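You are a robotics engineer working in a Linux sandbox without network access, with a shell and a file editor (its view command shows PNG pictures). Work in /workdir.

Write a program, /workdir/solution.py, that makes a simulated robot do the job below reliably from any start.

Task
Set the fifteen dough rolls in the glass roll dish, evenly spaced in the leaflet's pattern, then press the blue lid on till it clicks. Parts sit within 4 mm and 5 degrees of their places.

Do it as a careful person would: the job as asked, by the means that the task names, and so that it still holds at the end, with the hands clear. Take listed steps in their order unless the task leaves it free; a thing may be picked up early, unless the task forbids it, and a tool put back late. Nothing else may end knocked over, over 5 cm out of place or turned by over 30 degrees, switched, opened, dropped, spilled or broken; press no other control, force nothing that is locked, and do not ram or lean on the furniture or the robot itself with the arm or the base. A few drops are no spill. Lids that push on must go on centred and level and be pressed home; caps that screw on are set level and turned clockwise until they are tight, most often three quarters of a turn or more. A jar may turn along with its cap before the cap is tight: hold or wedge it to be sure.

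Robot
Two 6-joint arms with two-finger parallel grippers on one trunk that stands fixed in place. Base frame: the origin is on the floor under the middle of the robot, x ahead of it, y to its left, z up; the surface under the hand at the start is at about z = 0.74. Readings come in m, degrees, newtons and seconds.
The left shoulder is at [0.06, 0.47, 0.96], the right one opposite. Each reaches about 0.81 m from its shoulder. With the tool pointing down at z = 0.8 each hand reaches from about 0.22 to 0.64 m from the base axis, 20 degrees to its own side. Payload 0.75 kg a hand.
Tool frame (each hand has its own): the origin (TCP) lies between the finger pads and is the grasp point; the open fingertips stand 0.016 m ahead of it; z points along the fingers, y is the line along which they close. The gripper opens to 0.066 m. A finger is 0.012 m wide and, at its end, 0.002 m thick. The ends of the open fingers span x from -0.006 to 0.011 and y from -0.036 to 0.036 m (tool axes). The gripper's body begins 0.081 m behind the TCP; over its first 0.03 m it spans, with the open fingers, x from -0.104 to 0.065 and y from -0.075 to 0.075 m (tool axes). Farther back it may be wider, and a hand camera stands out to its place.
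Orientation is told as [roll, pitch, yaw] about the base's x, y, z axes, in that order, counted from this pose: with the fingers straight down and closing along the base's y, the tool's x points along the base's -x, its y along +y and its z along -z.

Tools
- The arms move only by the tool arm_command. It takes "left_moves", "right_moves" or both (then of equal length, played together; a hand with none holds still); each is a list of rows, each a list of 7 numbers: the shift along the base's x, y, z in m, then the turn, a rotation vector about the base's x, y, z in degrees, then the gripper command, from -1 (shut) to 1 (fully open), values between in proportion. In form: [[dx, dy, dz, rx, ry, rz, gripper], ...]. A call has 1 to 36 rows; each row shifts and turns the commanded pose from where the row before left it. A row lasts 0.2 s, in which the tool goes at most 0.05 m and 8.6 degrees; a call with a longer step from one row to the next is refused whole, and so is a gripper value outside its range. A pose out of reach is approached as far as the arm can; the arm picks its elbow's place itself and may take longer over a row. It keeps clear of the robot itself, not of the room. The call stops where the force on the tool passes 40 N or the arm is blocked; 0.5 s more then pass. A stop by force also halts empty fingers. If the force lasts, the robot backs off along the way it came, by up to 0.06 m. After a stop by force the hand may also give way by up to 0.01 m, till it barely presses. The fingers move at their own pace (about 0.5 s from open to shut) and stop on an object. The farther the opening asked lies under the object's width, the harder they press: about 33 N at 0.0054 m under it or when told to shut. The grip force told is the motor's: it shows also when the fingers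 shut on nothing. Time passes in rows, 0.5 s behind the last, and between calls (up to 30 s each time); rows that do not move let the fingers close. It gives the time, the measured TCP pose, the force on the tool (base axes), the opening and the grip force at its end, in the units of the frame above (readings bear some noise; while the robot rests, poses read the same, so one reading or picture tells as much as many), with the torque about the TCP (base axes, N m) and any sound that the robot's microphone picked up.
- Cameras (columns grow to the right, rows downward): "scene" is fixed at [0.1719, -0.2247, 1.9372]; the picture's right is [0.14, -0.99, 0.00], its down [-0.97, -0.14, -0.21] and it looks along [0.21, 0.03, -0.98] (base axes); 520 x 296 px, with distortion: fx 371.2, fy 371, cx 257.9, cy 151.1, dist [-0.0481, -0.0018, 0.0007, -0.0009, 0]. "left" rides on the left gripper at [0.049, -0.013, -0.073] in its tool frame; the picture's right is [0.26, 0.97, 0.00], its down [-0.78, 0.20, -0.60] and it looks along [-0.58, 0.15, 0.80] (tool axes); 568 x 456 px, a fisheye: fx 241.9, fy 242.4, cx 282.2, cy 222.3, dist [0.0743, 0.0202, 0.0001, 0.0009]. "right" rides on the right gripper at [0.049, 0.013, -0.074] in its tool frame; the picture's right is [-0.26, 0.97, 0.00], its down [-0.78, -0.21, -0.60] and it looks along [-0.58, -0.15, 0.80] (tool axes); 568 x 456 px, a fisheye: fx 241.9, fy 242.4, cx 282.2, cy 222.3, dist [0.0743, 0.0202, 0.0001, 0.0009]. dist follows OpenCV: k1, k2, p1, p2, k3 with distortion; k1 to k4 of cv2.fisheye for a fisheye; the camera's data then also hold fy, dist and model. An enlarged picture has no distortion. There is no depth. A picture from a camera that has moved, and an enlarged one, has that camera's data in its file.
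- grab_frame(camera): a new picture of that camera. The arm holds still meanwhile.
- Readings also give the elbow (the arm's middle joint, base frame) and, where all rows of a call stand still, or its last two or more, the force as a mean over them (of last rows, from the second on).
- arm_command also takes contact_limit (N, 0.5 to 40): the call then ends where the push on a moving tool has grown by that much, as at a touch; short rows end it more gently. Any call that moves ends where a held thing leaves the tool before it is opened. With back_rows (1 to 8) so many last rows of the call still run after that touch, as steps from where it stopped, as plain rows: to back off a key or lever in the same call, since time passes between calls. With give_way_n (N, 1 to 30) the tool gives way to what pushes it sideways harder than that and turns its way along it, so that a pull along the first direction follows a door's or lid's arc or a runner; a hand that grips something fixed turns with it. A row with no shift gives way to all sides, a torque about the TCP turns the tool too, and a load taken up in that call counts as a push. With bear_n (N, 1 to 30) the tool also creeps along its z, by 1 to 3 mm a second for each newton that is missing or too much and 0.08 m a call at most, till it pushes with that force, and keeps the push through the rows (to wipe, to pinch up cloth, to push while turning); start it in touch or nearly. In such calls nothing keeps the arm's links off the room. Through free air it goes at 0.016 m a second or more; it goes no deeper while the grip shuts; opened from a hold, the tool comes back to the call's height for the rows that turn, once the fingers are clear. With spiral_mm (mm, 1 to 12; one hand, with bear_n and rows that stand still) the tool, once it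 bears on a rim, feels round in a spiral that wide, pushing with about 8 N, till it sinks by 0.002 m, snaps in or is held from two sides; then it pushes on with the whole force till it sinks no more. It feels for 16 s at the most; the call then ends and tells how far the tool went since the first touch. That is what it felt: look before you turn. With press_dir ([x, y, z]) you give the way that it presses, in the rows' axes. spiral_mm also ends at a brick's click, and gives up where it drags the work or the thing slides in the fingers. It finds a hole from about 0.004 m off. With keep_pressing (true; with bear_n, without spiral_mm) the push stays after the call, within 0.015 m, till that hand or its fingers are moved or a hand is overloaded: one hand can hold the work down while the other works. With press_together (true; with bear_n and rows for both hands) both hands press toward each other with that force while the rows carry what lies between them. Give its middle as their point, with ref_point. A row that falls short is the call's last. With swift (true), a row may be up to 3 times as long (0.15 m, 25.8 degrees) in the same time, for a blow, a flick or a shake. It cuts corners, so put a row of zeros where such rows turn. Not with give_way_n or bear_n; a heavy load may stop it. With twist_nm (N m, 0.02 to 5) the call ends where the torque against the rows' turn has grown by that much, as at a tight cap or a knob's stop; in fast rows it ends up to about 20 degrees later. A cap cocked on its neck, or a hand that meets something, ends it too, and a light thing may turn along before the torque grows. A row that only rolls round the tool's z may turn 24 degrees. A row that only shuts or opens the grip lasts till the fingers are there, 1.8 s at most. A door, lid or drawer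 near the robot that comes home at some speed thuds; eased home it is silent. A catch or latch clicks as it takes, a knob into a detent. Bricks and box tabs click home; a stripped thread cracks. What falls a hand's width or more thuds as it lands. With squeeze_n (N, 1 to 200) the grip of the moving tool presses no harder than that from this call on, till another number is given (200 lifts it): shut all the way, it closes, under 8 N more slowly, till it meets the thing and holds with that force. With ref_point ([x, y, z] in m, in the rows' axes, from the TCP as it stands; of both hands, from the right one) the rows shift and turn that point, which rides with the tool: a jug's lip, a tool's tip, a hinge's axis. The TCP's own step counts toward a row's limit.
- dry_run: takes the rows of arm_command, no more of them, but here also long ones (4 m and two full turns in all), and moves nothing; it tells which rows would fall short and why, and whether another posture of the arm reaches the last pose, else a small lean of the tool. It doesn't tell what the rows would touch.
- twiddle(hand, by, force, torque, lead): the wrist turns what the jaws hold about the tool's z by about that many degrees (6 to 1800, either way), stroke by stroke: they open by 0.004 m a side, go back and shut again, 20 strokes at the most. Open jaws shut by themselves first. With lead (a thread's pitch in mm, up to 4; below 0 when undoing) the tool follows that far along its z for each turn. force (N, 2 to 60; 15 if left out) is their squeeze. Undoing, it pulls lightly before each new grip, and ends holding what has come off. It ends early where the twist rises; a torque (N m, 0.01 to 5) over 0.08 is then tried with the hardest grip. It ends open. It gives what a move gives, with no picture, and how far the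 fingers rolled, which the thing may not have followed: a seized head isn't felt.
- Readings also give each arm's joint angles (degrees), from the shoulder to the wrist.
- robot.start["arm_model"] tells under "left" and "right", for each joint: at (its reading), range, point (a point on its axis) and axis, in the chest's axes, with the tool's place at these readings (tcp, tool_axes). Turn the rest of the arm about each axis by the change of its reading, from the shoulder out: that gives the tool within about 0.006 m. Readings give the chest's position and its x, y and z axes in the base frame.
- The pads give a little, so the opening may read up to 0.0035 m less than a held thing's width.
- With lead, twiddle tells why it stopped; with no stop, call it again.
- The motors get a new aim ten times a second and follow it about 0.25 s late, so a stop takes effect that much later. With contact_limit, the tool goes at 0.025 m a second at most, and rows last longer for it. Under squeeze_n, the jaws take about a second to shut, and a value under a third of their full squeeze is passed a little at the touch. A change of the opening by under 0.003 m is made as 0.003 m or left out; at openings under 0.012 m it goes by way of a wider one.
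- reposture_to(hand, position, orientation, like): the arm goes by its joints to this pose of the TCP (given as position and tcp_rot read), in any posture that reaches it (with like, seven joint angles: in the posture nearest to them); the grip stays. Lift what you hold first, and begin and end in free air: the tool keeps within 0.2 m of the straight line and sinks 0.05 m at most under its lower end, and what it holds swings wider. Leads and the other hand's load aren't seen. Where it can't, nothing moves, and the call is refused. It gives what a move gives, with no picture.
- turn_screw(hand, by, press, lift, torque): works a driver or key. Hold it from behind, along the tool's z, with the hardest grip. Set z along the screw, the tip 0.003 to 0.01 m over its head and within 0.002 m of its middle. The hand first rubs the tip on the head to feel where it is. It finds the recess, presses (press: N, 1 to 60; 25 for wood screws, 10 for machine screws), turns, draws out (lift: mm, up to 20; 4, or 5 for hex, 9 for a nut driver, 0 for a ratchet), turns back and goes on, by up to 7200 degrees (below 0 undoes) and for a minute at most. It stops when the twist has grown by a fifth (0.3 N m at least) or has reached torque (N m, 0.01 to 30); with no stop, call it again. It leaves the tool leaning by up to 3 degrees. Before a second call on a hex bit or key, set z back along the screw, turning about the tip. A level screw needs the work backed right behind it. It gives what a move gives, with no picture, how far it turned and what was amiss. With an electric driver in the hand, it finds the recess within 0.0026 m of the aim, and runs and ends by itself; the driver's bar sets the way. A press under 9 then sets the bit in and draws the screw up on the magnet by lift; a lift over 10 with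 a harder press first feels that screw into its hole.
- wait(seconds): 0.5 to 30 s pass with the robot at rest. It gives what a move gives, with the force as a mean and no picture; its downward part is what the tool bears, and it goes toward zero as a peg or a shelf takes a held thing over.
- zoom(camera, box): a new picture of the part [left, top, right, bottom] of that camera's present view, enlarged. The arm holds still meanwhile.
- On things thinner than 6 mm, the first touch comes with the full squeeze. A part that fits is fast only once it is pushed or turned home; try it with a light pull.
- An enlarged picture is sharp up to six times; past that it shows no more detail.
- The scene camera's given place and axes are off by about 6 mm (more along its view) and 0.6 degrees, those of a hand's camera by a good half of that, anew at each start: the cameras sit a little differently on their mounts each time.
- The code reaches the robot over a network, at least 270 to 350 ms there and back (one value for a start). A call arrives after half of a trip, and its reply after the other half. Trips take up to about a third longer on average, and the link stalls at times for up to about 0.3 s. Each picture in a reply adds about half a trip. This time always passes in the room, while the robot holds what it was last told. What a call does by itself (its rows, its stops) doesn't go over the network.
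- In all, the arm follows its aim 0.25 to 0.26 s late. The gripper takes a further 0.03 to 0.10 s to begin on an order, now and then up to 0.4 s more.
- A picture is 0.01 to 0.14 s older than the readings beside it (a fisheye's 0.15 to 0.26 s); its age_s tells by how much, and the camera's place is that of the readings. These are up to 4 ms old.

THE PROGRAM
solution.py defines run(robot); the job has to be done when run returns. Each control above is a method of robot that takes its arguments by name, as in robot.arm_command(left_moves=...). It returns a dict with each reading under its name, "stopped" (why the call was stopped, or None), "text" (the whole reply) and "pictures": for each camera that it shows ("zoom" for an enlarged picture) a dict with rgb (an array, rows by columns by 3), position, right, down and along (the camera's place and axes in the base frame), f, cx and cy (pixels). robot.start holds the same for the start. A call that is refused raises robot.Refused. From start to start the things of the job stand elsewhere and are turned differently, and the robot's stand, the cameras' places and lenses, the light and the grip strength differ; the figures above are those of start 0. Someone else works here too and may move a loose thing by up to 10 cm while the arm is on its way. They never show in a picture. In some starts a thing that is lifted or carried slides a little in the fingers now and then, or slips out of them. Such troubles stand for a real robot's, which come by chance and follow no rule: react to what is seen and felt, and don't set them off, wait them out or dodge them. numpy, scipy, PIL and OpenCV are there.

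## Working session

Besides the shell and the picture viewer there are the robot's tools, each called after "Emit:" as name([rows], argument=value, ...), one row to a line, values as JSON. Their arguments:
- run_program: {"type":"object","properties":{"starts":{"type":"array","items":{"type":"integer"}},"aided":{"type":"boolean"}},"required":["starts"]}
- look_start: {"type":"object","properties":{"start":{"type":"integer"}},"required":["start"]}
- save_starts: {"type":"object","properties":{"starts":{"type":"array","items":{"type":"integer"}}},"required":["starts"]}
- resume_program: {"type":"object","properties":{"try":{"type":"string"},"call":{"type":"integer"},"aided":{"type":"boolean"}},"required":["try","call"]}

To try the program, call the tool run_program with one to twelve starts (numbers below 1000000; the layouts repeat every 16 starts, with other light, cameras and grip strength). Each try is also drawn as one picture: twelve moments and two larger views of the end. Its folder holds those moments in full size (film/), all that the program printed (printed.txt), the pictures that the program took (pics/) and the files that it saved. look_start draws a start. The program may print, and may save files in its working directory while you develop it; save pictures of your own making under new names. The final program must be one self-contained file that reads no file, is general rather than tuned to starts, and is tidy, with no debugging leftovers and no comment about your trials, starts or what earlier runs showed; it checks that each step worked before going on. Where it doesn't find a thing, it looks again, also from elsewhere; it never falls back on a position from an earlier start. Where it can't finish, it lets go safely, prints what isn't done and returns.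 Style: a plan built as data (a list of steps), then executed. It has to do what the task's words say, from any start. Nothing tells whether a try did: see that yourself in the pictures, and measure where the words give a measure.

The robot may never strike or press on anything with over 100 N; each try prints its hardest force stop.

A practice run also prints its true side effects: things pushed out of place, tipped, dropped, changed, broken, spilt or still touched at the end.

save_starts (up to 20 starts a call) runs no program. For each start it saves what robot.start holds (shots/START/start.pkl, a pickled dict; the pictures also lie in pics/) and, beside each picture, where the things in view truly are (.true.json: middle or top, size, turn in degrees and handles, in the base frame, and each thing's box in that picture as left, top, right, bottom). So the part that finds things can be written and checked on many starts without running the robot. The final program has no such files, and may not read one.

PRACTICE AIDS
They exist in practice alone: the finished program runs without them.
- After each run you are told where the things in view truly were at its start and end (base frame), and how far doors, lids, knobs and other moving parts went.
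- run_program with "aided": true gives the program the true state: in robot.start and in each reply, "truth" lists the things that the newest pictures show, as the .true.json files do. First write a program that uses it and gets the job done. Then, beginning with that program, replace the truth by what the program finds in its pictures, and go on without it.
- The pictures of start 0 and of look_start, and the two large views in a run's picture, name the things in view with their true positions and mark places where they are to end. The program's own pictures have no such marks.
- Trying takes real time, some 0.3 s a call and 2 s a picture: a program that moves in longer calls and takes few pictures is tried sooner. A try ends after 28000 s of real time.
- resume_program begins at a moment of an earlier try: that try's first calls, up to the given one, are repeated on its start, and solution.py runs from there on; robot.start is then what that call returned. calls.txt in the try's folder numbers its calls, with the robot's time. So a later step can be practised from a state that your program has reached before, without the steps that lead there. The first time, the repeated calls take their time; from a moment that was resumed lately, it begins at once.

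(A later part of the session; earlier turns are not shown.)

```bash
cd /workdir && ls && wc -l src/*.py && cat src/p7_job.py
```

```text
__pycache__
dev
pics
runs
shots
solution.py
src
start0
view
  234 src/p1_arm.py
  151 src/p2_view.py
  123 src/p3_find.py
  138 src/p4_rims.py
  194 src/p5_scene.py
  122 src/p6_plan.py
  454 src/p7_job.py
 1416 total


# --------------------------------------------------------------------- job

# Poses of the left hand, in metres and degrees; the right hand's are their mirror images.
PARK = (0.32, 0.5, 1.0, 0, 0, 0)
SWEEP = [(0.34, 0.20, 1.00, 0, 20, 0), (0.30, 0.30, 0.93, -20, -15, -30), (0.43, 0.28, 0.95, -15, 0, -55),
         (0.47, 0.22, 0.98, 10, -18, 10), (0.44, 0.12, 0.91, -10, -15, -20), (0.33, 0.08, 0.94, 15, 0, 35),
         (0.36, 0.12, 0.97, -15, 10, -90), (0.31, 0.15, 0.96, 0, 8, -130), (0.40, 0.34, 1.00, -5, 18, -15)]
SWEEP_RIGHT_END = [(0.42, 0.42, 0.97, 0, -15, -15), (0.44, 0.60, 1.02, 0, 15, 15), (0.44, 0.68, 1.00, 0, 10, -60)]
BEFORE_GIVING, GIVING = (0.39, 0.15, 0.93, 0, 0, 0), (0.39, 0.01, 0.93, -90, 0, 0)
BEFORE_RECEIVING, RECEIVING = (0.39, 0.22, 0.95, 0, 0, 90), (0.39, 0.01, 0.93, -90, 0, 90)
# Poses of the right hand from the middle of the dish's rim.
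OVER_DISH = [(0.03, 0.10, 0.12, 0, 15, 0), (0.0, 0.05, 0.11, 0, 0, 100), (0.0, -0.05, 0.11, 0, 0, -80),
             (0.03, -0.10, 0.12, 0, 15, 0)]
# Poses of the left hand from there.
BESIDE_DISH = [(0.04, 0.30, 0.15, -38, -8, -100), (-0.05, 0.29, 0.16, -38, -8, -80)]
LID_TURNING_X = 0.41
ROLL_GRIP, LID_GRIP, LID_PRESSES = 3, 200, (14, 22, 30)  # newtons
DROP = 0.001
MOVES_PER_ROLL = 8
TROUBLES = 15


def mirrored(arm, pose):
    return in_degrees(*np.multiply(pose, [1, arm.side, 1, arm.side, 1, arm.side]))


def around(thing, poses, higher=0.0):
    return [shifted(in_degrees(*pose), thing.middle + UP * higher) for pose in poses]


class Job:
    """The steps of the job, and what is known between them."""

    def __init__(self, robot):
        self.left, self.right = self.arms = [Arm(robot, hand) for hand in ("left", "right")]
        self.scene, self.surveys, self.missed = None, 0, []
        self.lid_in_hand, self.lid_spot = None, None

    # ---- getting about

    def other(self, arm):
        return self.right if arm is self.left else self.left

    def travel(self, arm, *poses, load=np.zeros((0, 3))):
        """Go through the poses, as low as keeps the hand and the points of its load clear of everything."""
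        self.park(self.other(arm))
        points = np.vstack([hand_points(arm.opening), load])
        for height in np.arange(0.84, 0.97, 0.01):
            path = np.array([arm.pose(), *poses])
            path[:, 2] = np.maximum(path[:, 2], height)
            between = np.linspace(path[:-1], path[1:], 14).reshape(-1, 6)
            swept = np.array([pose[:3] + points @ attitude(pose).T for pose in between])
            if self.scene.clearance(swept, but=arm.load).min() > 0.015:
                break
        arm.move(*path, poses[-1])

    @staticmethod
    def park(arm):
        """Draw the hand back, upward or, if it lies level, along its fingers, and take it off to its side."""
        pose, parked = arm.pose(), mirrored(arm, PARK)
        if distance(pose[:3], parked[:3]) > 0.03:
            fingers = attitude(pose)[:, 2]
            back = shifted(pose, UP * max(0.9 - pose[2], 0) - 0.07 * fingers * (fingers[2] > -0.5))
            arm.move(*[back][:arm.joints_at(back, arm.joints) is not None], parked)

    @staticmethod
    def views_from(arm, poses):
        """Pictures from those of the poses that the hand reaches."""
        views = []
        for pose in filter(arm.reaches, poses):
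            arm.move(pose, rest=2)
            views.append(arm.look())
        return views

    # ---- looking

    def survey(self):
        """Look the table over with both hands, each time from a little elsewhere, and find everything on it."""
        self.surveys += 1
        elsewhere, views = np.random.default_rng(self.surveys), []
        for arm, sweep in (self.left, SWEEP), (self.right, SWEEP + SWEEP_RIGHT_END):
            self.park(self.other(arm))
            self.park(arm)
            arm.opening = OPEN
            changes = elsewhere.uniform(-1, 1, (len(sweep), 6)) * [0.02, 0.02, 0.0, 4, 4, 15] * (self.surveys > 1)
            views += self.views_from(arm, [mirrored(arm, pose) for pose in sweep + changes])
        scene = Scene(views, calibrate(self.arms, views))
        scene.find_rolls(views + self.look_over_dish(scene))
        self.scene = scene

    def look_over_dish(self, scene):
        views = self.views_from(self.right, around(scene.dish, OVER_DISH))
        scene.dish = located("dish", DISH.fit(views, scene.dish, rise=0.002, tilt=0.003))
        return views

    def see_dish(self, view):
        """Make sure that the dish is where it was; if this view leaves a doubt, look from all sides and come back."""
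        if DISH.fit([view], self.scene.dish, search=0.003)[1] < 0.25:
            back = self.right.pose()
            self.travel(self.right, around(self.scene.dish, OVER_DISH)[0])
            self.look_over_dish(self.scene)
            self.travel(self.right, back)

    def see_roll(self, view, roll, search=0.008, rise=0.0002):
        """Measure a roll anew. A faint outline counts only if its place and colours are as expected.

        A roll that was missed once, and that a survey has found at the same spot since, is known to be there.
        """
        centre, match, _ = fit_roll([view], roll.centre, search, rise, roll.axis)
        doubt = 20 * distance(centre, roll.centre) + 0.04 * unlikeness(appearance([view], centre), roll.kind)
        if match > min(doubt, 0.25) or any(arm.load is roll for arm in self.arms):
            roll.centre = centre
        elif all(distance(roll.centre, spot) > 0.005 for spot in self.missed):
            self.missed.append(roll.centre)
            raise Trouble(f"a {roll.kind} roll is not where it was")

    def see_held(self, view):
        """Where the held roll's centre is in the tool frame."""
        self.check_hold(view.arm)
        axis = view.tool_axes @ view.arm.load_axis
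        centre = fit_roll([view], view.tool_point + view.tool_axes @ HELD, 0.003, 0.003, axis)[0]
        centre = view.position + (centre - view.position) * 0.984
        return (centre - view.tool_point) @ view.tool_axes * [1, 0, 1]

    def see_held_lid(self, others=(), search=0.006):
        """Measure how the lid sits in the right hand, with other views besides that hand's; say where it is."""
        self.check_hold(self.right)
        tool = Placement(*self.right.tool())
        lid = Placement(tool.axes @ self.lid_in_hand.axes, tool.world(self.lid_in_hand.middle))
        lid = located("lid", fit_lid([self.right.look(), *others], lid, search))
        self.lid_in_hand = Placement(tool.axes.T @ lid.axes, tool.local(lid.middle))
        return lid

    def check_seat(self, lid, higher):
        """The lid must be centred and level on the dish, and at most so much higher than when closed."""
        seat = self.scene.seat()
        off, level = seat.local(lid.middle), lid.axes[:, 2] @ seat.axes[:, 2] > np.cos(np.radians(2.5))
        if not (level and np.all(np.abs(off[:2]) < [0.007, 0.005]) and off[2] < higher):
            raise Trouble("the lid does not sit centred and level on the dish")

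    # ---- handling a roll

    @staticmethod
    def holds(arm):
        return 0.03 < arm.width < 0.047 if isinstance(arm.load, Roll) else 0.01 < arm.width < 0.02

    def check_hold(self, arm):
        if not self.holds(arm):
            raise Trouble(f"the {arm.hand} hand has lost its hold")

    def close_in(self, arm, roll, grip, away, rise):
        """From HOVER away, come up to a roll, looking twice on the way, and grip it gently."""
        self.see_roll(arm.look(), roll, max(0.008, rise), rise)
        pose = holding(grip, roll.centre + away * NEAR)
        arm.move(pose, pace=0.015)
        arm.trim(pose[:3], across=0.002, upright=0.004)
        self.see_roll(arm.look(), roll, 0.005, rise / 2)
        pose = holding(grip, roll.centre)
        arm.move(shifted(pose, away * 0.002), pace=0.012)
        arm.trim(pose[:3], across=0.0015, upright=0.002)
        arm.load, arm.load_axis = roll, roll.axis @ arm.tool()[0]
        arm.set_fingers(0.0, squeeze_n=ROLL_GRIP)
        self.check_hold(arm)

    def take(self, arm, roll, grip):
        if self.scene.upright(roll.centre):
            roll.centre[2] = self.scene.ground(roll.centre) + FOOT
        arm.opening = TAKING
        self.travel(arm, holding(grip, roll.centre + UP * HOVER))
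        self.close_in(arm, roll, grip, UP, rise=0.0002)
        arm.move(holding(grip, roll.centre + UP * HOVER), pace=0.015)
        self.check_hold(arm)

    def leave(self, arm, grip, goal, drop=DROP):
        """Lower the held roll till its centre is `drop` above the goal, and let it go."""
        self.travel(arm, holding(grip, goal + UP * HOVER))
        view, precise = arm.look(), self.scene.in_dish(goal)
        held = self.see_held(view)
        if precise:
            self.see_dish(view)
        for height, across, upright in (NEAR, 0.0015, 0.004), (drop, 0.0012 if precise else 0.002, 0.001):
            pose = holding(grip, goal + UP * height, held)
            arm.move(shifted(pose, UP * 0.002), pace=0.012)
            arm.trim(pose[:3], across, upright)
        if precise:
            arm.trim(holding(grip, goal + UP * drop, self.see_held(arm.look()))[:3], upright=0.002)
        self.check_hold(arm)
        arm.load.centre, arm.load.axis, arm.load = goal.copy(), UP, None
        arm.set_fingers(LEAVING)
        arm.move(shifted(arm.pose(), UP * 0.012), pace=0.003, rest=0)
        arm.move(shifted(pose, UP * HOVER), pace=0.015)

    def put_on_board(self, arm):
        """Set the held roll down on the board: if it stood upright, near the right hand, else well in the open."""
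        if attitude(arm.pose())[2, 2] > -0.5:
            arm.move(mirrored(arm, BEFORE_RECEIVING))
        upright = self.scene.upright(arm.load.centre)
        spot = free_spot(self.scene, arm.load, [arm, self.right] if upright else [arm])
        grip = setting_grip(self.scene, arm, spot).pose
        if grip is None or self.scene.clearance(spot + UP * 0.01, but=arm.load) < RADIUS:
            raise Trouble(f"the {arm.hand} hand finds no room on the board")
        tilt = np.arccos(min(attitude(grip)[2] @ arm.load_axis, 1.0))
        lowest = RADIUS * np.sin(min(np.arcsin(FOOT / RADIUS) + tilt, np.pi / 2))
        self.leave(arm, grip, spot, (lowest if upright else RADIUS) - FOOT + DROP)

    def pass_on(self, giver):
        """Pass the held roll to the other hand, which faces this one, so that it is turned over."""
        roll, receiver = giver.load, self.other(giver)
        self.travel(giver, mirrored(giver, BEFORE_GIVING))
        giver.move(mirrored(giver, GIVING), rest=2)
        self.check_hold(giver)
        axes, point = giver.tool()
        roll.centre, roll.axis = point + axes @ HELD, axes @ giver.load_axis
        grip, receiver.opening = mirrored(receiver, RECEIVING), OPEN
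        away = -attitude(grip)[:, 2]
        receiver.move(mirrored(receiver, BEFORE_RECEIVING), holding(grip, roll.centre + away * HOVER), rest=2)
        self.close_in(receiver, roll, grip, away, rise=0.012)
        giver.load = None
        giver.set_fingers(OPEN)
        self.park(giver)

    def set_aside(self, roll):
        """Stand a roll on the board, by way of the other hand if it lies upside down; say if that was done."""
        options = []
        for arm in self.arms:
            other = self.other(arm)
            passed = attitude(mirrored(other, RECEIVING)).T @ attitude(mirrored(arm, GIVING))
            options.append((righting_grip(self.scene, arm, roll, np.eye(3)), arm, arm))
            if roll.axis[2] < 0.3:
                options.append((righting_grip(self.scene, arm, roll, passed), arm, other))
        grip, taker, setter = min(options, key=lambda option: option[0].cost)
        if grip.pose is None:
            return False
        self.take(taker, roll, grip.pose)
        if setter is not taker:
            self.pass_on(taker)
        self.put_on_board(setter)
        return True

    def carry_to_place(self, roll, limit):
        """Bring a roll to a vacant place of its kind, if that costs less than the limit; say if that was done."""
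        scene, arm = self.scene, self.right
        numbers = scene.vacant(roll)
        for number in sorted(numbers, key=lambda number: (scene.off_place(roll, number) > 0.03, -abs(GRID[number]).sum())):
            taking, leaving = upright_carry(scene, arm, roll, scene.place(number))
            if taking.cost + leaving.cost < limit:
                self.take(arm, roll, taking.pose)
                self.leave(arm, leaving.pose, scene.place(number))
                self.see_roll(arm.look(), roll)
                return True
        return False

    def advance(self, roll):
        """Do for this roll what it needs next; say if there was a way."""
        upright = self.scene.upright(roll.centre)
        if upright and self.carry_to_place(roll, 30 if self.scene.in_dish(roll.centre) else 9):
            return True
        if not self.set_aside(roll):
            return upright and self.carry_to_place(roll, np.inf)
        if upright:
            self.carry_to_place(roll, np.inf)
        else:
            self.survey()
        return True

    # ---- the steps of the plan

    def set_rolls(self, count):
        """Set rolls, those next at hand first, till so many places of the pattern are filled."""
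        for _ in range(MOVES_PER_ROLL):
            scene = self.scene
            settled = scene.settled().values()
            if len(settled) >= count:
                return
            loose = sorted((roll for roll in scene.rolls if roll not in settled), key=lambda roll: (
                not scene.in_dish(roll.centre), not scene.upright(roll.centre), distance(roll.centre, self.right.shoulder)))
            if not any(self.advance(roll) for roll in loose):
                raise Trouble("neither hand gets at the rolls that are left" if loose else "a roll is missing")
        raise Trouble("the rolls do not come to rest at their places")

    def check_pattern(self):
        """Measure all rolls in the dish from several sides, and set anew those that are off."""
        for _ in range(4):
            self.travel(self.right, around(self.scene.dish, OVER_DISH)[0])
            views = self.look_over_dish(self.scene)
            for roll in self.scene.rolls:
                roll.centre, match, _ = fit_roll(views, roll.centre)
                look = appearance(views, roll.centre)
                if match < 0.1 or min(LOOKS, key=lambda kind: unlikeness(look, kind)) != roll.kind:
                    raise Trouble(f"a {roll.kind} roll is not at its place")
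            if len(self.scene.settled()) == len(GRID):
                return
            self.set_rolls(len(GRID))
        raise Trouble("the rolls do not stay at their places")

    def take_lid(self):
        """Grip the lid by its fin and lift it a little."""
        scene, arm = self.scene, self.right
        arm.opening = 0.05
        self.travel(arm, lid_grip(scene.lid, HOVER))
        for height in NEAR, 0.0:
            scene.lid = located("lid", LID.fit([arm.look()], scene.lid, rise=0.002), least_match=0.55)
            arm.move(lid_grip(scene.lid, height + 0.002), pace=0.012)
            arm.trim(lid_grip(scene.lid, height)[:3], across=0.001, upright=0.0015)
        arm.load, self.lid_spot = scene.lid, self.lid_spot or scene.lid
        tool = Placement(*arm.tool())
        self.lid_in_hand = Placement(tool.axes.T @ scene.lid.axes, tool.local(scene.lid.middle))
        arm.set_fingers(0.0, squeeze_n=LID_GRIP)
        self.check_hold(arm)
        arm.move(shifted(lid_grip(scene.lid), UP * 0.012), pace=0.006)
        self.see_held_lid()

    def holding_lid(self, lid):
        """The pose nearest the present one that gives the held lid this placement, either way round."""
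        spin = self.right.pose()[5]
        poses = []
        for half_turn in 0.0, np.pi:
            axes = lid.axes @ turn(UP * half_turn) @ self.lid_in_hand.axes.T
            poses.append(pose_of(axes, lid.middle - axes @ self.lid_in_hand.middle, spin))
        return min(poses, key=lambda pose: abs(pose[5] - spin) + abs(pose[5] - np.pi / 4) / 2)

    def carry_lid(self, goal):
        """Bring the lid to just above the goal; it turns in the open, between the robot's stand and the leaflet."""
        start, end = self.right.pose(), shifted(self.holding_lid(goal), UP * 0.03)
        turning = np.array([start, end])
        turning[:, :3] = LID_TURNING_X, min(start[1], end[1]), min(start[2], end[2])
        outline = self.lid_in_hand.world(np.vstack([LID.points * scale for scale in (1, 0.5)]))
        self.travel(self.right, *turning, end, load=outline)
        self.check_hold(self.right)

    def lower_lid(self, goal):
        arm, pose = self.right, self.holding_lid(goal)
        for height in 0.016, 0.012:
            arm.move(shifted(pose, UP * (height + 0.002)), pace=0.006)
            arm.trim(pose[:3] + UP * height)
        arm.move(pose, pace=0.004, rest=3)

    def set_lid(self):
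        """Lay the lid on the dish, centred and level, with the left hand's camera watching it."""
        seat = self.scene.seat()
        self.carry_lid(seat)
        self.see_held_lid(self.views_from(self.left, around(self.scene.dish, BESIDE_DISH)), search=0.015)
        self.right.heard = ""
        self.lower_lid(seat)
        self.check_seat(self.see_held_lid([self.left.look()]), higher=0.007)
        self.park(self.left)

    def clicked(self):
        return "snap" in self.right.heard

    def press_lid(self):
        """Press on the lid's fin, harder each time, till it clicks."""
        for force in LID_PRESSES:
            if not self.clicked():
                self.right.send([self.right.order] * 10, bear_n=force)
        if not self.clicked():
            raise Trouble("the lid does not click")

    def check_lid(self):
        """Let go of the lid and see that it stays home on the dish."""
        self.let_go(self.right)
        views = self.views_from(self.right, around(self.scene.dish, OVER_DISH, higher=0.05))
        self.check_seat(located("lid", find_lid(views)), higher=0.004)

    @staticmethod
    def let_go(arm):
        if arm.load is not None:
            arm.load = None
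            arm.set_fingers(min(arm.width + 0.03, OPEN))
            arm.move(shifted(arm.pose(), UP * HOVER), pace=0.015)

    def clear_hands(self):
        for arm in self.arms:
            self.park(arm)

    # ---- after a trouble

    def put_down(self):
        """Set down whatever is still held: a roll on the board, the lid where it was."""
        for arm in self.arms:
            if arm.load is None:
                continue
            if not self.holds(arm) or arm.load is self.other(arm).load and self.holds(self.other(arm)):
                arm.load = None
                arm.set_fingers(TAKING)
            elif isinstance(arm.load, Roll):
                self.park(self.other(arm))
                self.put_on_board(arm)
            else:
                self.put_lid_back()

    def put_lid_back(self):
        self.right.move(shifted(self.right.pose(), UP * 0.015), pace=0.005)
        self.carry_lid(self.lid_spot)
        with suppress(Trouble):
            self.see_held_lid()
        self.lower_lid(self.lid_spot)
        self.let_go(self.right)

    def uncover_dish(self):
        """Look for a lid that has been lifted, and put it back if it lies on the dish or leans on it."""
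        if self.lid_spot is not None:
            self.clear_hands()
            self.right.opening = OPEN
            poses = around(self.lid_spot, OVER_DISH, higher=0.13) + around(self.scene.dish, OVER_DISH, higher=0.08)
            self.scene.lid = located("lid", find_lid(self.views_from(self.right, poses)))
            if self.scene.lid.middle[2] > TABLE + 0.008:
                self.take_lid()
                self.put_lid_back()
            self.lid_spot = None

    def give_up(self):
        """Let go of what is held, as low as there is room for, and take the hands away."""
        for arm in self.arms:
            with suppress(Trouble):
                if arm.load is not None and not self.clicked():
                    axes, point = arm.tool()
                    load = [HELD + [0, 0, RADIUS]] if isinstance(arm.load, Roll) else self.lid_in_hand.world(LID.points)
                    room = self.scene.clearance(point + np.vstack([load, hand_points(OPEN)]) @ axes.T, but=arm.load)
                    arm.move(shifted(arm.pose(), -UP * max(room.min() - 0.006, 0)), pace=0.012)
            with suppress(Trouble):
                self.let_go(arm)
                self.park(arm)


def run(robot):
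    job = Job(robot)
    recovery = [("put down what is held", job.put_down),
                ("uncover the dish", job.uncover_dish)]
    work = [("look the table over", job.survey),
            *((f"set roll {count}", partial(job.set_rolls, count)) for count in range(1, len(GRID) + 1)),
            ("check the pattern", job.check_pattern),
            ("take the lid", job.take_lid),
            ("lay the lid on the dish", job.set_lid),
            ("press the lid home", job.press_lid)]
    finish = [("check the lid", job.check_lid),
              ("clear the hands", job.clear_hands)]
    plan, troubles = work + finish, 0
    while plan:
        name, step = plan[0]
        try:
            step()
            plan = plan[1:]
        except Trouble as trouble:
            print(f"Trouble in step '{name}': {trouble}.")
            troubles += 1
            if troubles == TROUBLES:
                job.give_up()
                print("Not done:", ", ".join(name for name, _ in plan))
                return
            plan = finish if job.clicked() else recovery + work + finish
    print("Done: the fifteen rolls are in the pattern and the lid has clicked.")
```

```bash
cd /workdir && cat src/p6_plan.py
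```

```text
# ------------------------------------------------------------------- grips

HELD = np.array([0.001, 0.0, 0.0095])  # a held roll's centre in the tool frame
PINCHED = lattice([-0.004, 0.001, 0.006], [0.0], [0.021]).reshape(-1, 3)  # the same at the very fingertips
TAKING, LEAVING, PINCHING = 0.056, 0.051, 0.049  # how far the fingers are open round a roll
HOVER, NEAR = 0.085, 0.04
LEANS = np.radians(np.arange(-42, 43, 7))
SLANTS = np.radians([0, -13, 13])
WRIST_TURNS = np.radians(np.arange(-160, 161, 10))
FIN = np.array([0.0, 0.0, 0.05])  # where the lid is held, in its own frame

Grip = namedtuple("Grip", "cost pose held")


def hand_points(opening):
    """Points on the fingers, the gripper's body and the camera, in the tool frame."""
    rail = lattice([-0.036, 0.0, 0.036], np.linspace(-0.075, 0.075, 7), [-0.081])
    bracket = lattice(np.linspace(-0.104, -0.05, 4), [-0.025, 0.0, 0.025], [-0.081, -0.111])
    camera = lattice([0.04, 0.066], [-0.026, 0.0, 0.026], [-0.064])
    return np.vstack([part.reshape(-1, 3) for part in (finger_slices(opening), rail, bracket, camera)])


def holding(grip, centre, held=HELD):
    """The pose, turned as `grip` is, that puts a held roll's centre at this point."""
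    return np.r_[centre - attitude(grip) @ held, grip[3:]]


def rated_grips(scene, arm, roll, centre, opening, penalty=None, slant=0.0, held=HELD):
    """For each of LEANS, the cost and the pose of the best grip on a roll there.

    The fingers close level, or so far off level as `slant` says.
    """
    way, points, rated = centre - arm.shoulder, hand_points(opening), []
    spins = np.arctan2(way[1], way[0]) + WRIST_TURNS
    for lean in LEANS:
        grips = (np.r_[centre, turn(UP * spin)[:2, :2] @ [slant, lean], spin] for spin in spins)
        poses = np.array([holding(grip, centre, held) for grip in grips])
        axes = np.array([attitude(pose) for pose in poses])
        stretch = distance(poses[:, :3] - 0.2 * axes[:, :, 2], arm.shoulder)
        hands = poses[:, None, :3] + points @ axes.swapaxes(1, 2)
        room = scene.clearance(hands, but=roll, under_flange=held is not HELD).min(1)
        costs = ((np.maximum(0.014 - room, 0) / 0.004) ** 2 + (np.maximum(stretch - 0.55, 0) / 0.025) ** 2
                 + (lean / 0.45) ** 2 + (WRIST_TURNS / 4) ** 2 + (penalty(axes) if penalty else 0))
        usable = (index for index in np.argsort(costs) if room[index] > 0 and stretch[index] < 0.6
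                  and arm.reaches(poses[index]) and arm.reaches(shifted(poses[index], UP * HOVER)))
        best = next(usable, None)
        rated.append(Grip(np.inf, None, held) if best is None else Grip(costs[best], poses[best], held))
    return rated


def cheapest(grips):
    return min(grips, key=lambda grip: grip.cost)


def upright_carry(scene, arm, roll, goal):
    """The cheapest pair of grips, both with the same lean, to take a roll and to leave it at the goal."""
    return min(zip(rated_grips(scene, arm, roll, roll.centre, TAKING), rated_grips(scene, arm, roll, goal, LEAVING)),
               key=lambda pair: pair[0].cost + pair[1].cost)


def righting_grip(scene, arm, roll, passed):
    """The best grip from which a roll can be set on its foot; `passed` maps this hand's frame to the setting hand's."""
    def penalty(axes):
        gripped = roll.axis @ axes
        x, y, z = (gripped @ passed.T).T
        beyond_lean = np.maximum(np.abs(np.arctan2(x, -z)) - np.radians(21), 0)
        tilt = np.arccos(np.sqrt(1 - y ** 2) * np.cos(beyond_lean))
        return (tilt / 0.2) ** 2 + (gripped[:, 1] / 0.4) ** 4

    return cheapest(grip for slant in SLANTS
                    for grip in rated_grips(scene, arm, roll, roll.centre, TAKING, penalty, slant))


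def setting_grip(scene, arm, goal):
    """The best grip in which to leave the held roll on its foot at the goal."""
    def penalty(axes):
        return (np.arccos(np.clip(axes[:, 2] @ arm.load_axis, -1, 1)) / 0.2) ** 2

    return cheapest(rated_grips(scene, arm, arm.load, goal, LEAVING, penalty))


def pinch(scene, arm, roll):
    """The best grip on a roll with the very fingertips, which need less room."""
    return cheapest(grip for held in PINCHED for slant in SLANTS
                    for grip in rated_grips(scene, arm, roll, roll.centre, PINCHING, slant=slant, held=held))


def way_out(scene, arm, roll):
    """The level shift of the hand and its pinched roll that meets nothing and gains the roll most room for a grip."""
    shifts = lattice(*[np.linspace(-0.05, 0.05, 17)] * 2, [0.0]).reshape(-1, 3)
    ring = np.array([turn(UP * angle)[0] for angle in np.linspace(0, 2 * np.pi, 16, endpoint=False)])
    axes, point = arm.tool()
    moving = np.vstack([point + hand_points(arm.width) @ axes.T, roll.centre + RADIUS * ring - UP * 0.01])
    present = np.minimum(scene.clearance(moving, but=roll, under_flange=True), 0.002) - 0.001
    for part in 0.15, 0.3, 0.5, 0.75, 1.0:
        room = scene.clearance(moving + part * shifts[:, None], but=roll, under_flange=True)
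        shifts = shifts[(room > present).all(1)]
    fingers = np.concatenate([0.033 * ring[:, None], 0.049 * ring[:, None] + UP * 0.04], axis=1)
    room = scene.clearance(roll.centre + shifts[:, None, None] + fingers, but=roll).min(2)
    room = np.minimum(room[:, :8], room[:, 8:])
    stretch = distance((roll.centre + shifts)[:, :2], arm.shoulder[:2])
    return shifts[np.argmax(room.max(1) + room.mean(1) - 0.1 * distance(shifts, 0) - np.maximum(stretch - 0.6, 0))]


def free_spot(scene, roll, arms):
    """A roomy spot on the board for a roll's centre, as well within the reach of these arms as may be."""
    spots = scene.board.world(lattice(np.linspace(-0.15, 0.15, 31), np.linspace(-0.085, 0.085, 18), [0]).reshape(-1, 3))
    spots[:, 2] = BOARD_TOP + FOOT
    apart = np.min([distance(spots, other.centre) if other is not roll else 1 + 0 * spots[:, 0]
                    for other in scene.rolls], axis=0)
    inside = -beside_box(scene.board.local(spots), BOARD.half)
    stretch = np.max([distance(spots[:, :2], arm.shoulder[:2]) for arm in arms], axis=0)
    shortfalls = [(0.085 - apart) / 0.012, (0.06 - inside) / 0.03, (stretch - 0.53) / 0.04, (0.32 - spots[:, 0]) / 0.06]
    return spots[np.argmin((np.maximum(shortfalls, 0) ** 2).sum(0) + 1000 * (apart < 0.055))]


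def lid_grip(lid, above=0.0):
    """The pose that takes the lid by the middle of its fin, or one so far above it."""
    spin = (lid.yaw + np.radians(60)) % np.pi - np.radians(60)
    return pose_of(lid.axes @ turn(UP * (spin - lid.yaw)) @ DOWN, lid.world(FIN + UP * above), spin)
```

```bash
cd /workdir && cat src/p1_arm.py
```

```text
"""Set fifteen dough rolls in the glass dish in the leaflet's pattern and press the lid on.

Lengths are in metres and angles in radians. Points are in the base frame, levelled on the
table. A pose is the vector [x, y, z, lean about x, lean about y, spin].
"""
import itertools
from collections import namedtuple
from contextlib import suppress
from dataclasses import dataclass
from functools import partial

import cv2
import numpy as np
from scipy import ndimage
from scipy.optimize import linear_sum_assignment
from scipy.spatial.transform import Rotation

DOWN = np.diag([-1.0, 1.0, -1.0])
UP = np.array([0.0, 0.0, 1.0])
OPEN = 0.066
FINGERTIP = 0.016

TABLE = 0.74
BOARD_TOP = TABLE + 0.012
DISH_RIM = TABLE + 0.055
DISH_DEPTH = 0.05
RADIUS = 0.022  # a roll is a ball of this radius, cut flat at FOOT below its centre
FOOT = 0.014
SEEDS = 0.009  # a poppy roll is dark from this far above its centre


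class Trouble(Exception):
    """A step could not be done."""


# ---------------------------------------------------------------- geometry

def turn(vector):
    return cv2.Rodrigues(np.asarray(vector, float))[0]


def turn_vector(matrix):
    return Rotation.from_matrix(matrix).as_rotvec()


def unit(vectors):
    return vectors / (np.linalg.norm(vectors, axis=-1, keepdims=True) + 1e-12)


def distance(one, other):
    return np.linalg.norm(np.subtract(one, other), axis=-1)


def lattice(*spans):
    return np.stack(np.meshgrid(*spans, indexing="ij"), -1)


def attitude(pose):
    """The tool's axes, as columns, at a pose."""
    return turn([pose[3], pose[4], 0.0]) @ turn(UP * pose[5]) @ DOWN


def pose_of(axes, point, rough_spin):
    """The pose of a tool with these axes, with its spin within half a turn of the rough one."""
    lean = unit(np.cross(axes[:, 2], UP)) * np.arccos(np.clip(-axes[2, 2], -1, 1))
    spin = turn_vector(turn(-lean) @ axes @ DOWN)[2]
    return np.r_[point, lean[:2], spin + 2 * np.pi * np.round((rough_spin - spin) / (2 * np.pi))]


def in_degrees(x, y, z, lean_x=0.0, lean_y=0.0, spin=0.0):
    return np.r_[x, y, z, np.radians([lean_x, lean_y, spin])]


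def shifted(pose, shift):
    return np.r_[pose[:3] + shift, pose[3:]]


# -------------------------------------------------------------------- arms

class Arm:
    """One arm: its kinematics, the errors of its readings and the friction in its joints."""

    JOINTS = [0, 1, 3, 4, 5, 6]
    STICKING = np.radians([0.25, 1.35, 0.85, 0.35, 0.45, 0.35])
    SPARE = np.radians([8, 2, 18, 8, 5, 8])
    BY_WRIST, BY_ELBOW = [0, 1, 4], [0, 1, 2]  # the joints that make small corrections
    STILL = np.radians(0.02)
    SAG = 0.007

    def __init__(self, robot, hand):
        self.robot, self.hand = robot, hand
        model = robot.start["arm_model"][hand]
        chest = np.array(robot.start["chest axes"]).T
        origin = np.array(robot.start["chest position"])
        self.home = np.radians(model["at"])[self.JOINTS]
        self.limits = np.radians(model["range"])[self.JOINTS]
        self.origins = np.array(model["point"])[self.JOINTS] @ chest.T + origin
        self.axes = unit(np.array(model["axis"])[self.JOINTS] @ chest.T)
        self.home_point = chest @ model["tcp"] + origin
        self.home_axes = Rotation.from_matrix(chest @ np.array(model["tool_axes"]).T).as_matrix()
        self.shoulder = self.origins[1]
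        self.side = np.sign(self.shoulder[1])
        self.offsets, self.mount = np.zeros(6), np.zeros(6)
        self.stand = np.eye(3), np.zeros(3)
        self.opening, self.heard = OPEN, ""
        self.barred = []  # postures that the arm was sent to and did not get to
        self.load, self.load_axis = None, None  # what the fingers hold, and a held roll's axis in the tool frame
        self.read(robot.start)
        self.order = self.solve(DOWN, self.tool()[1] + UP * self.SAG, self.joints)
        self.lag_up, self.lag_down = (self.order - self.joints + sign * self.STICKING / 2 for sign in (1, -1))

    def chain(self, joints, stand=(np.eye(3), np.zeros(3))):
        """The tool's axes and place, and each joint's place and axis."""
        (rotation, shift), origins, axes = stand, [], []
        for origin, axis, angle in zip(self.origins, self.axes, joints - self.home):
            origins.append(rotation @ origin + shift)
            axes.append(rotation @ axis)
            step = turn(axes[-1] * angle)
            rotation, shift = step @ rotation, step @ (shift - origins[-1]) + origins[-1]
        return rotation @ self.home_axes, rotation @ self.home_point + shift, np.array(origins), np.array(axes)

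    def solve(self, axes, point, joints):
        """The joint angles near `joints` at which the readings would show the tool so, or None."""
        for _ in range(25):
            now_axes, now_point, origins, joint_axes = self.chain(joints)
            error = np.r_[point - now_point, turn_vector(axes @ now_axes.T)]
            if np.abs(error).max() < 1e-5:
                return joints
            jacobian = np.r_[np.cross(joint_axes, now_point - origins).T, joint_axes.T]
            step = np.linalg.lstsq(jacobian, error, rcond=None)[0]
            joints = joints + step / max(1.0, np.abs(step).max() / 0.4)
        return None

    def joints_at(self, pose, near=None):
        """The joint readings at which the tool truly has this pose, or None."""
        if near is None:
            way = pose[:2] - self.shoulder[:2]
            heading = -self.side * np.arctan2(way[1], way[0])
            near = np.array([heading, 0.3, 1.5, 0.0, 1.3, heading + self.side * pose[5]])
        rotation, shift = self.stand
        joints = self.solve(rotation.T @ attitude(pose), (pose[:3] - shift) @ rotation, near + self.offsets)
        return None if joints is None else joints - self.offsets

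    def reaches(self, pose):
        joints = self.joints_at(pose)
        if joints is None or any(np.abs(joints - barred).max() < np.radians(15) for barred in self.barred):
            return False
        within = (joints > self.limits[:, 0] + self.SPARE) & (joints < self.limits[:, 1] - self.SPARE)
        return within.all() and joints[4] > 0.45 and abs(joints[3]) < 0.9

    def read(self, reply):
        rough = np.radians(reply[self.hand + "_joint angles"])[self.JOINTS]
        axes = Rotation.from_euler("xyz", reply[self.hand + "_tcp_rot"], degrees=True).as_matrix() @ DOWN
        fine = self.solve(axes, np.array(reply[self.hand + "_position"]), rough)
        self.joints = rough if fine is None else fine
        self.width = reply[self.hand + "_width"]
        self.heard += str(reply.get("heard", ""))

    def tool(self):
        """Where the tool truly is: its axes and its place."""
        return self.chain(self.joints + self.offsets, self.stand)[:2]

    def pose(self):
        return pose_of(*self.tool(), self.side * (self.joints[5] - self.joints[0]))

    def send(self, orders, way=0.0, **options):
        """Play commanded joint angles as rows, and learn how the joints trail them; `way` is how they go last."""
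        before = self.joints
        for first in range(0, len(orders), 36):
            path = [self.chain(order)[:2] for order in [self.order] + orders[first:first + 36]]
            rows = [np.r_[end - start, np.degrees(turn_vector(after @ axes.T)), 2 * self.opening / OPEN - 1]
                    for (axes, start), (after, end) in zip(path, path[1:])]
            try:
                reply = self.robot.arm_command(**{self.hand + "_moves": np.round(rows, 6).tolist()}, **options)
            except self.robot.Refused as refusal:
                raise Trouble(f"a move of the {self.hand} arm was refused: {refusal}") from None
            self.read(reply)
            self.order = orders[first + len(rows) - 1]
            if reply["stopped"] or "out of reach" in reply["text"]:
                self.order = self.joints + (self.lag_up + self.lag_down) / 2
                if not reply["stopped"]:
                    self.barred.append(orders[-1])
                raise Trouble(f"a move of the {self.hand} arm ended early: {reply['stopped'] or 'out of reach'}")
        lag, moved = self.order - self.joints, np.degrees(self.joints - before)
        slid = np.abs(moved) > np.where(moved * way > 0, 0.12, 0.6)
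        rose, fell = slid & (way > self.STILL), slid & (way < -self.STILL)
        self.lag_up = np.where(rose, lag, np.where(fell, lag + self.STICKING, np.maximum(self.lag_up, lag)))
        self.lag_down = np.where(fell, lag, np.where(rose, lag - self.STICKING, np.minimum(self.lag_down, lag)))

    def lag_toward(self, way, lag):
        """How far each command must lead its joint for the joint to go this way; still joints keep `lag`."""
        return np.where(np.abs(way) < self.STILL, lag, np.where(way > 0, self.lag_up, self.lag_down))

    def move(self, *poses, pace=0.03, rest=1):
        """Go through the poses on straight lines; `pace` is the mean length of a row."""
        start, joints, lag, way, orders = self.pose(), self.joints, self.order - self.joints, np.zeros(6), []
        for pose in poses:
            change = pose - start
            count = int(max(np.linalg.norm(change[:3]) / pace, np.linalg.norm(change[3:]) / np.radians(5.5))) + 2
            for part in np.arange(1, count + 1) / count:
                ahead = self.joints_at(start + change * (part - 0.05 * np.sin(2 * np.pi * part)), joints)
                if ahead is None:
                    raise Trouble(f"the {self.hand} hand cannot reach {np.round(pose[:3], 3)}")
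                way = np.where(np.abs(ahead - joints) < self.STILL, way, ahead - joints)
                lag = lag + np.clip(self.lag_toward(way, lag) - lag, -0.012, 0.012)
                joints, orders = ahead, orders + [ahead + lag]
            start = pose
        self.send(orders + orders[-1:] * rest, way)

    def trim(self, point, across=0.0009, upright=0.001, tries=9):
        """Nudge the tool against its friction till it is at the point; only three nudges may go down."""
        downward = 0
        for _ in range(tries):
            _, now, origins, axes = self.chain(self.joints + self.offsets, self.stand)
            error = point - now
            error[2] *= abs(error[2]) > upright and (error[2] > 0 or downward < 3)
            downward += error[2] < 0
            if np.linalg.norm(error[:2]) < across and not error[2]:
                break
            way, levers = np.zeros(6), np.cross(axes, now - origins)
            by_wrist = 2.5 * abs(np.linalg.det(levers[self.BY_WRIST])) > abs(np.linalg.det(levers[self.BY_ELBOW]))
            joints = self.BY_WRIST if by_wrist else self.BY_ELBOW
            way[joints] = np.linalg.solve(levers[joints].T, error)
            way /= max(1.0, np.abs(way).max() / np.radians(2))
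            self.send([self.joints + way + self.lag_toward(way, self.order - self.joints)] * 3, way)
        if distance(point, self.tool()[1]) > 0.003 + max(across, upright):
            raise Trouble(f"the {self.hand} hand does not get to {np.round(point, 3)}")

    def set_fingers(self, opening, **options):
        self.opening = opening
        self.send([self.order] * 2, **options)

    def look(self):
        return View(self.robot.grab_frame(camera=self.hand)["pictures"][self.hand], self)
```

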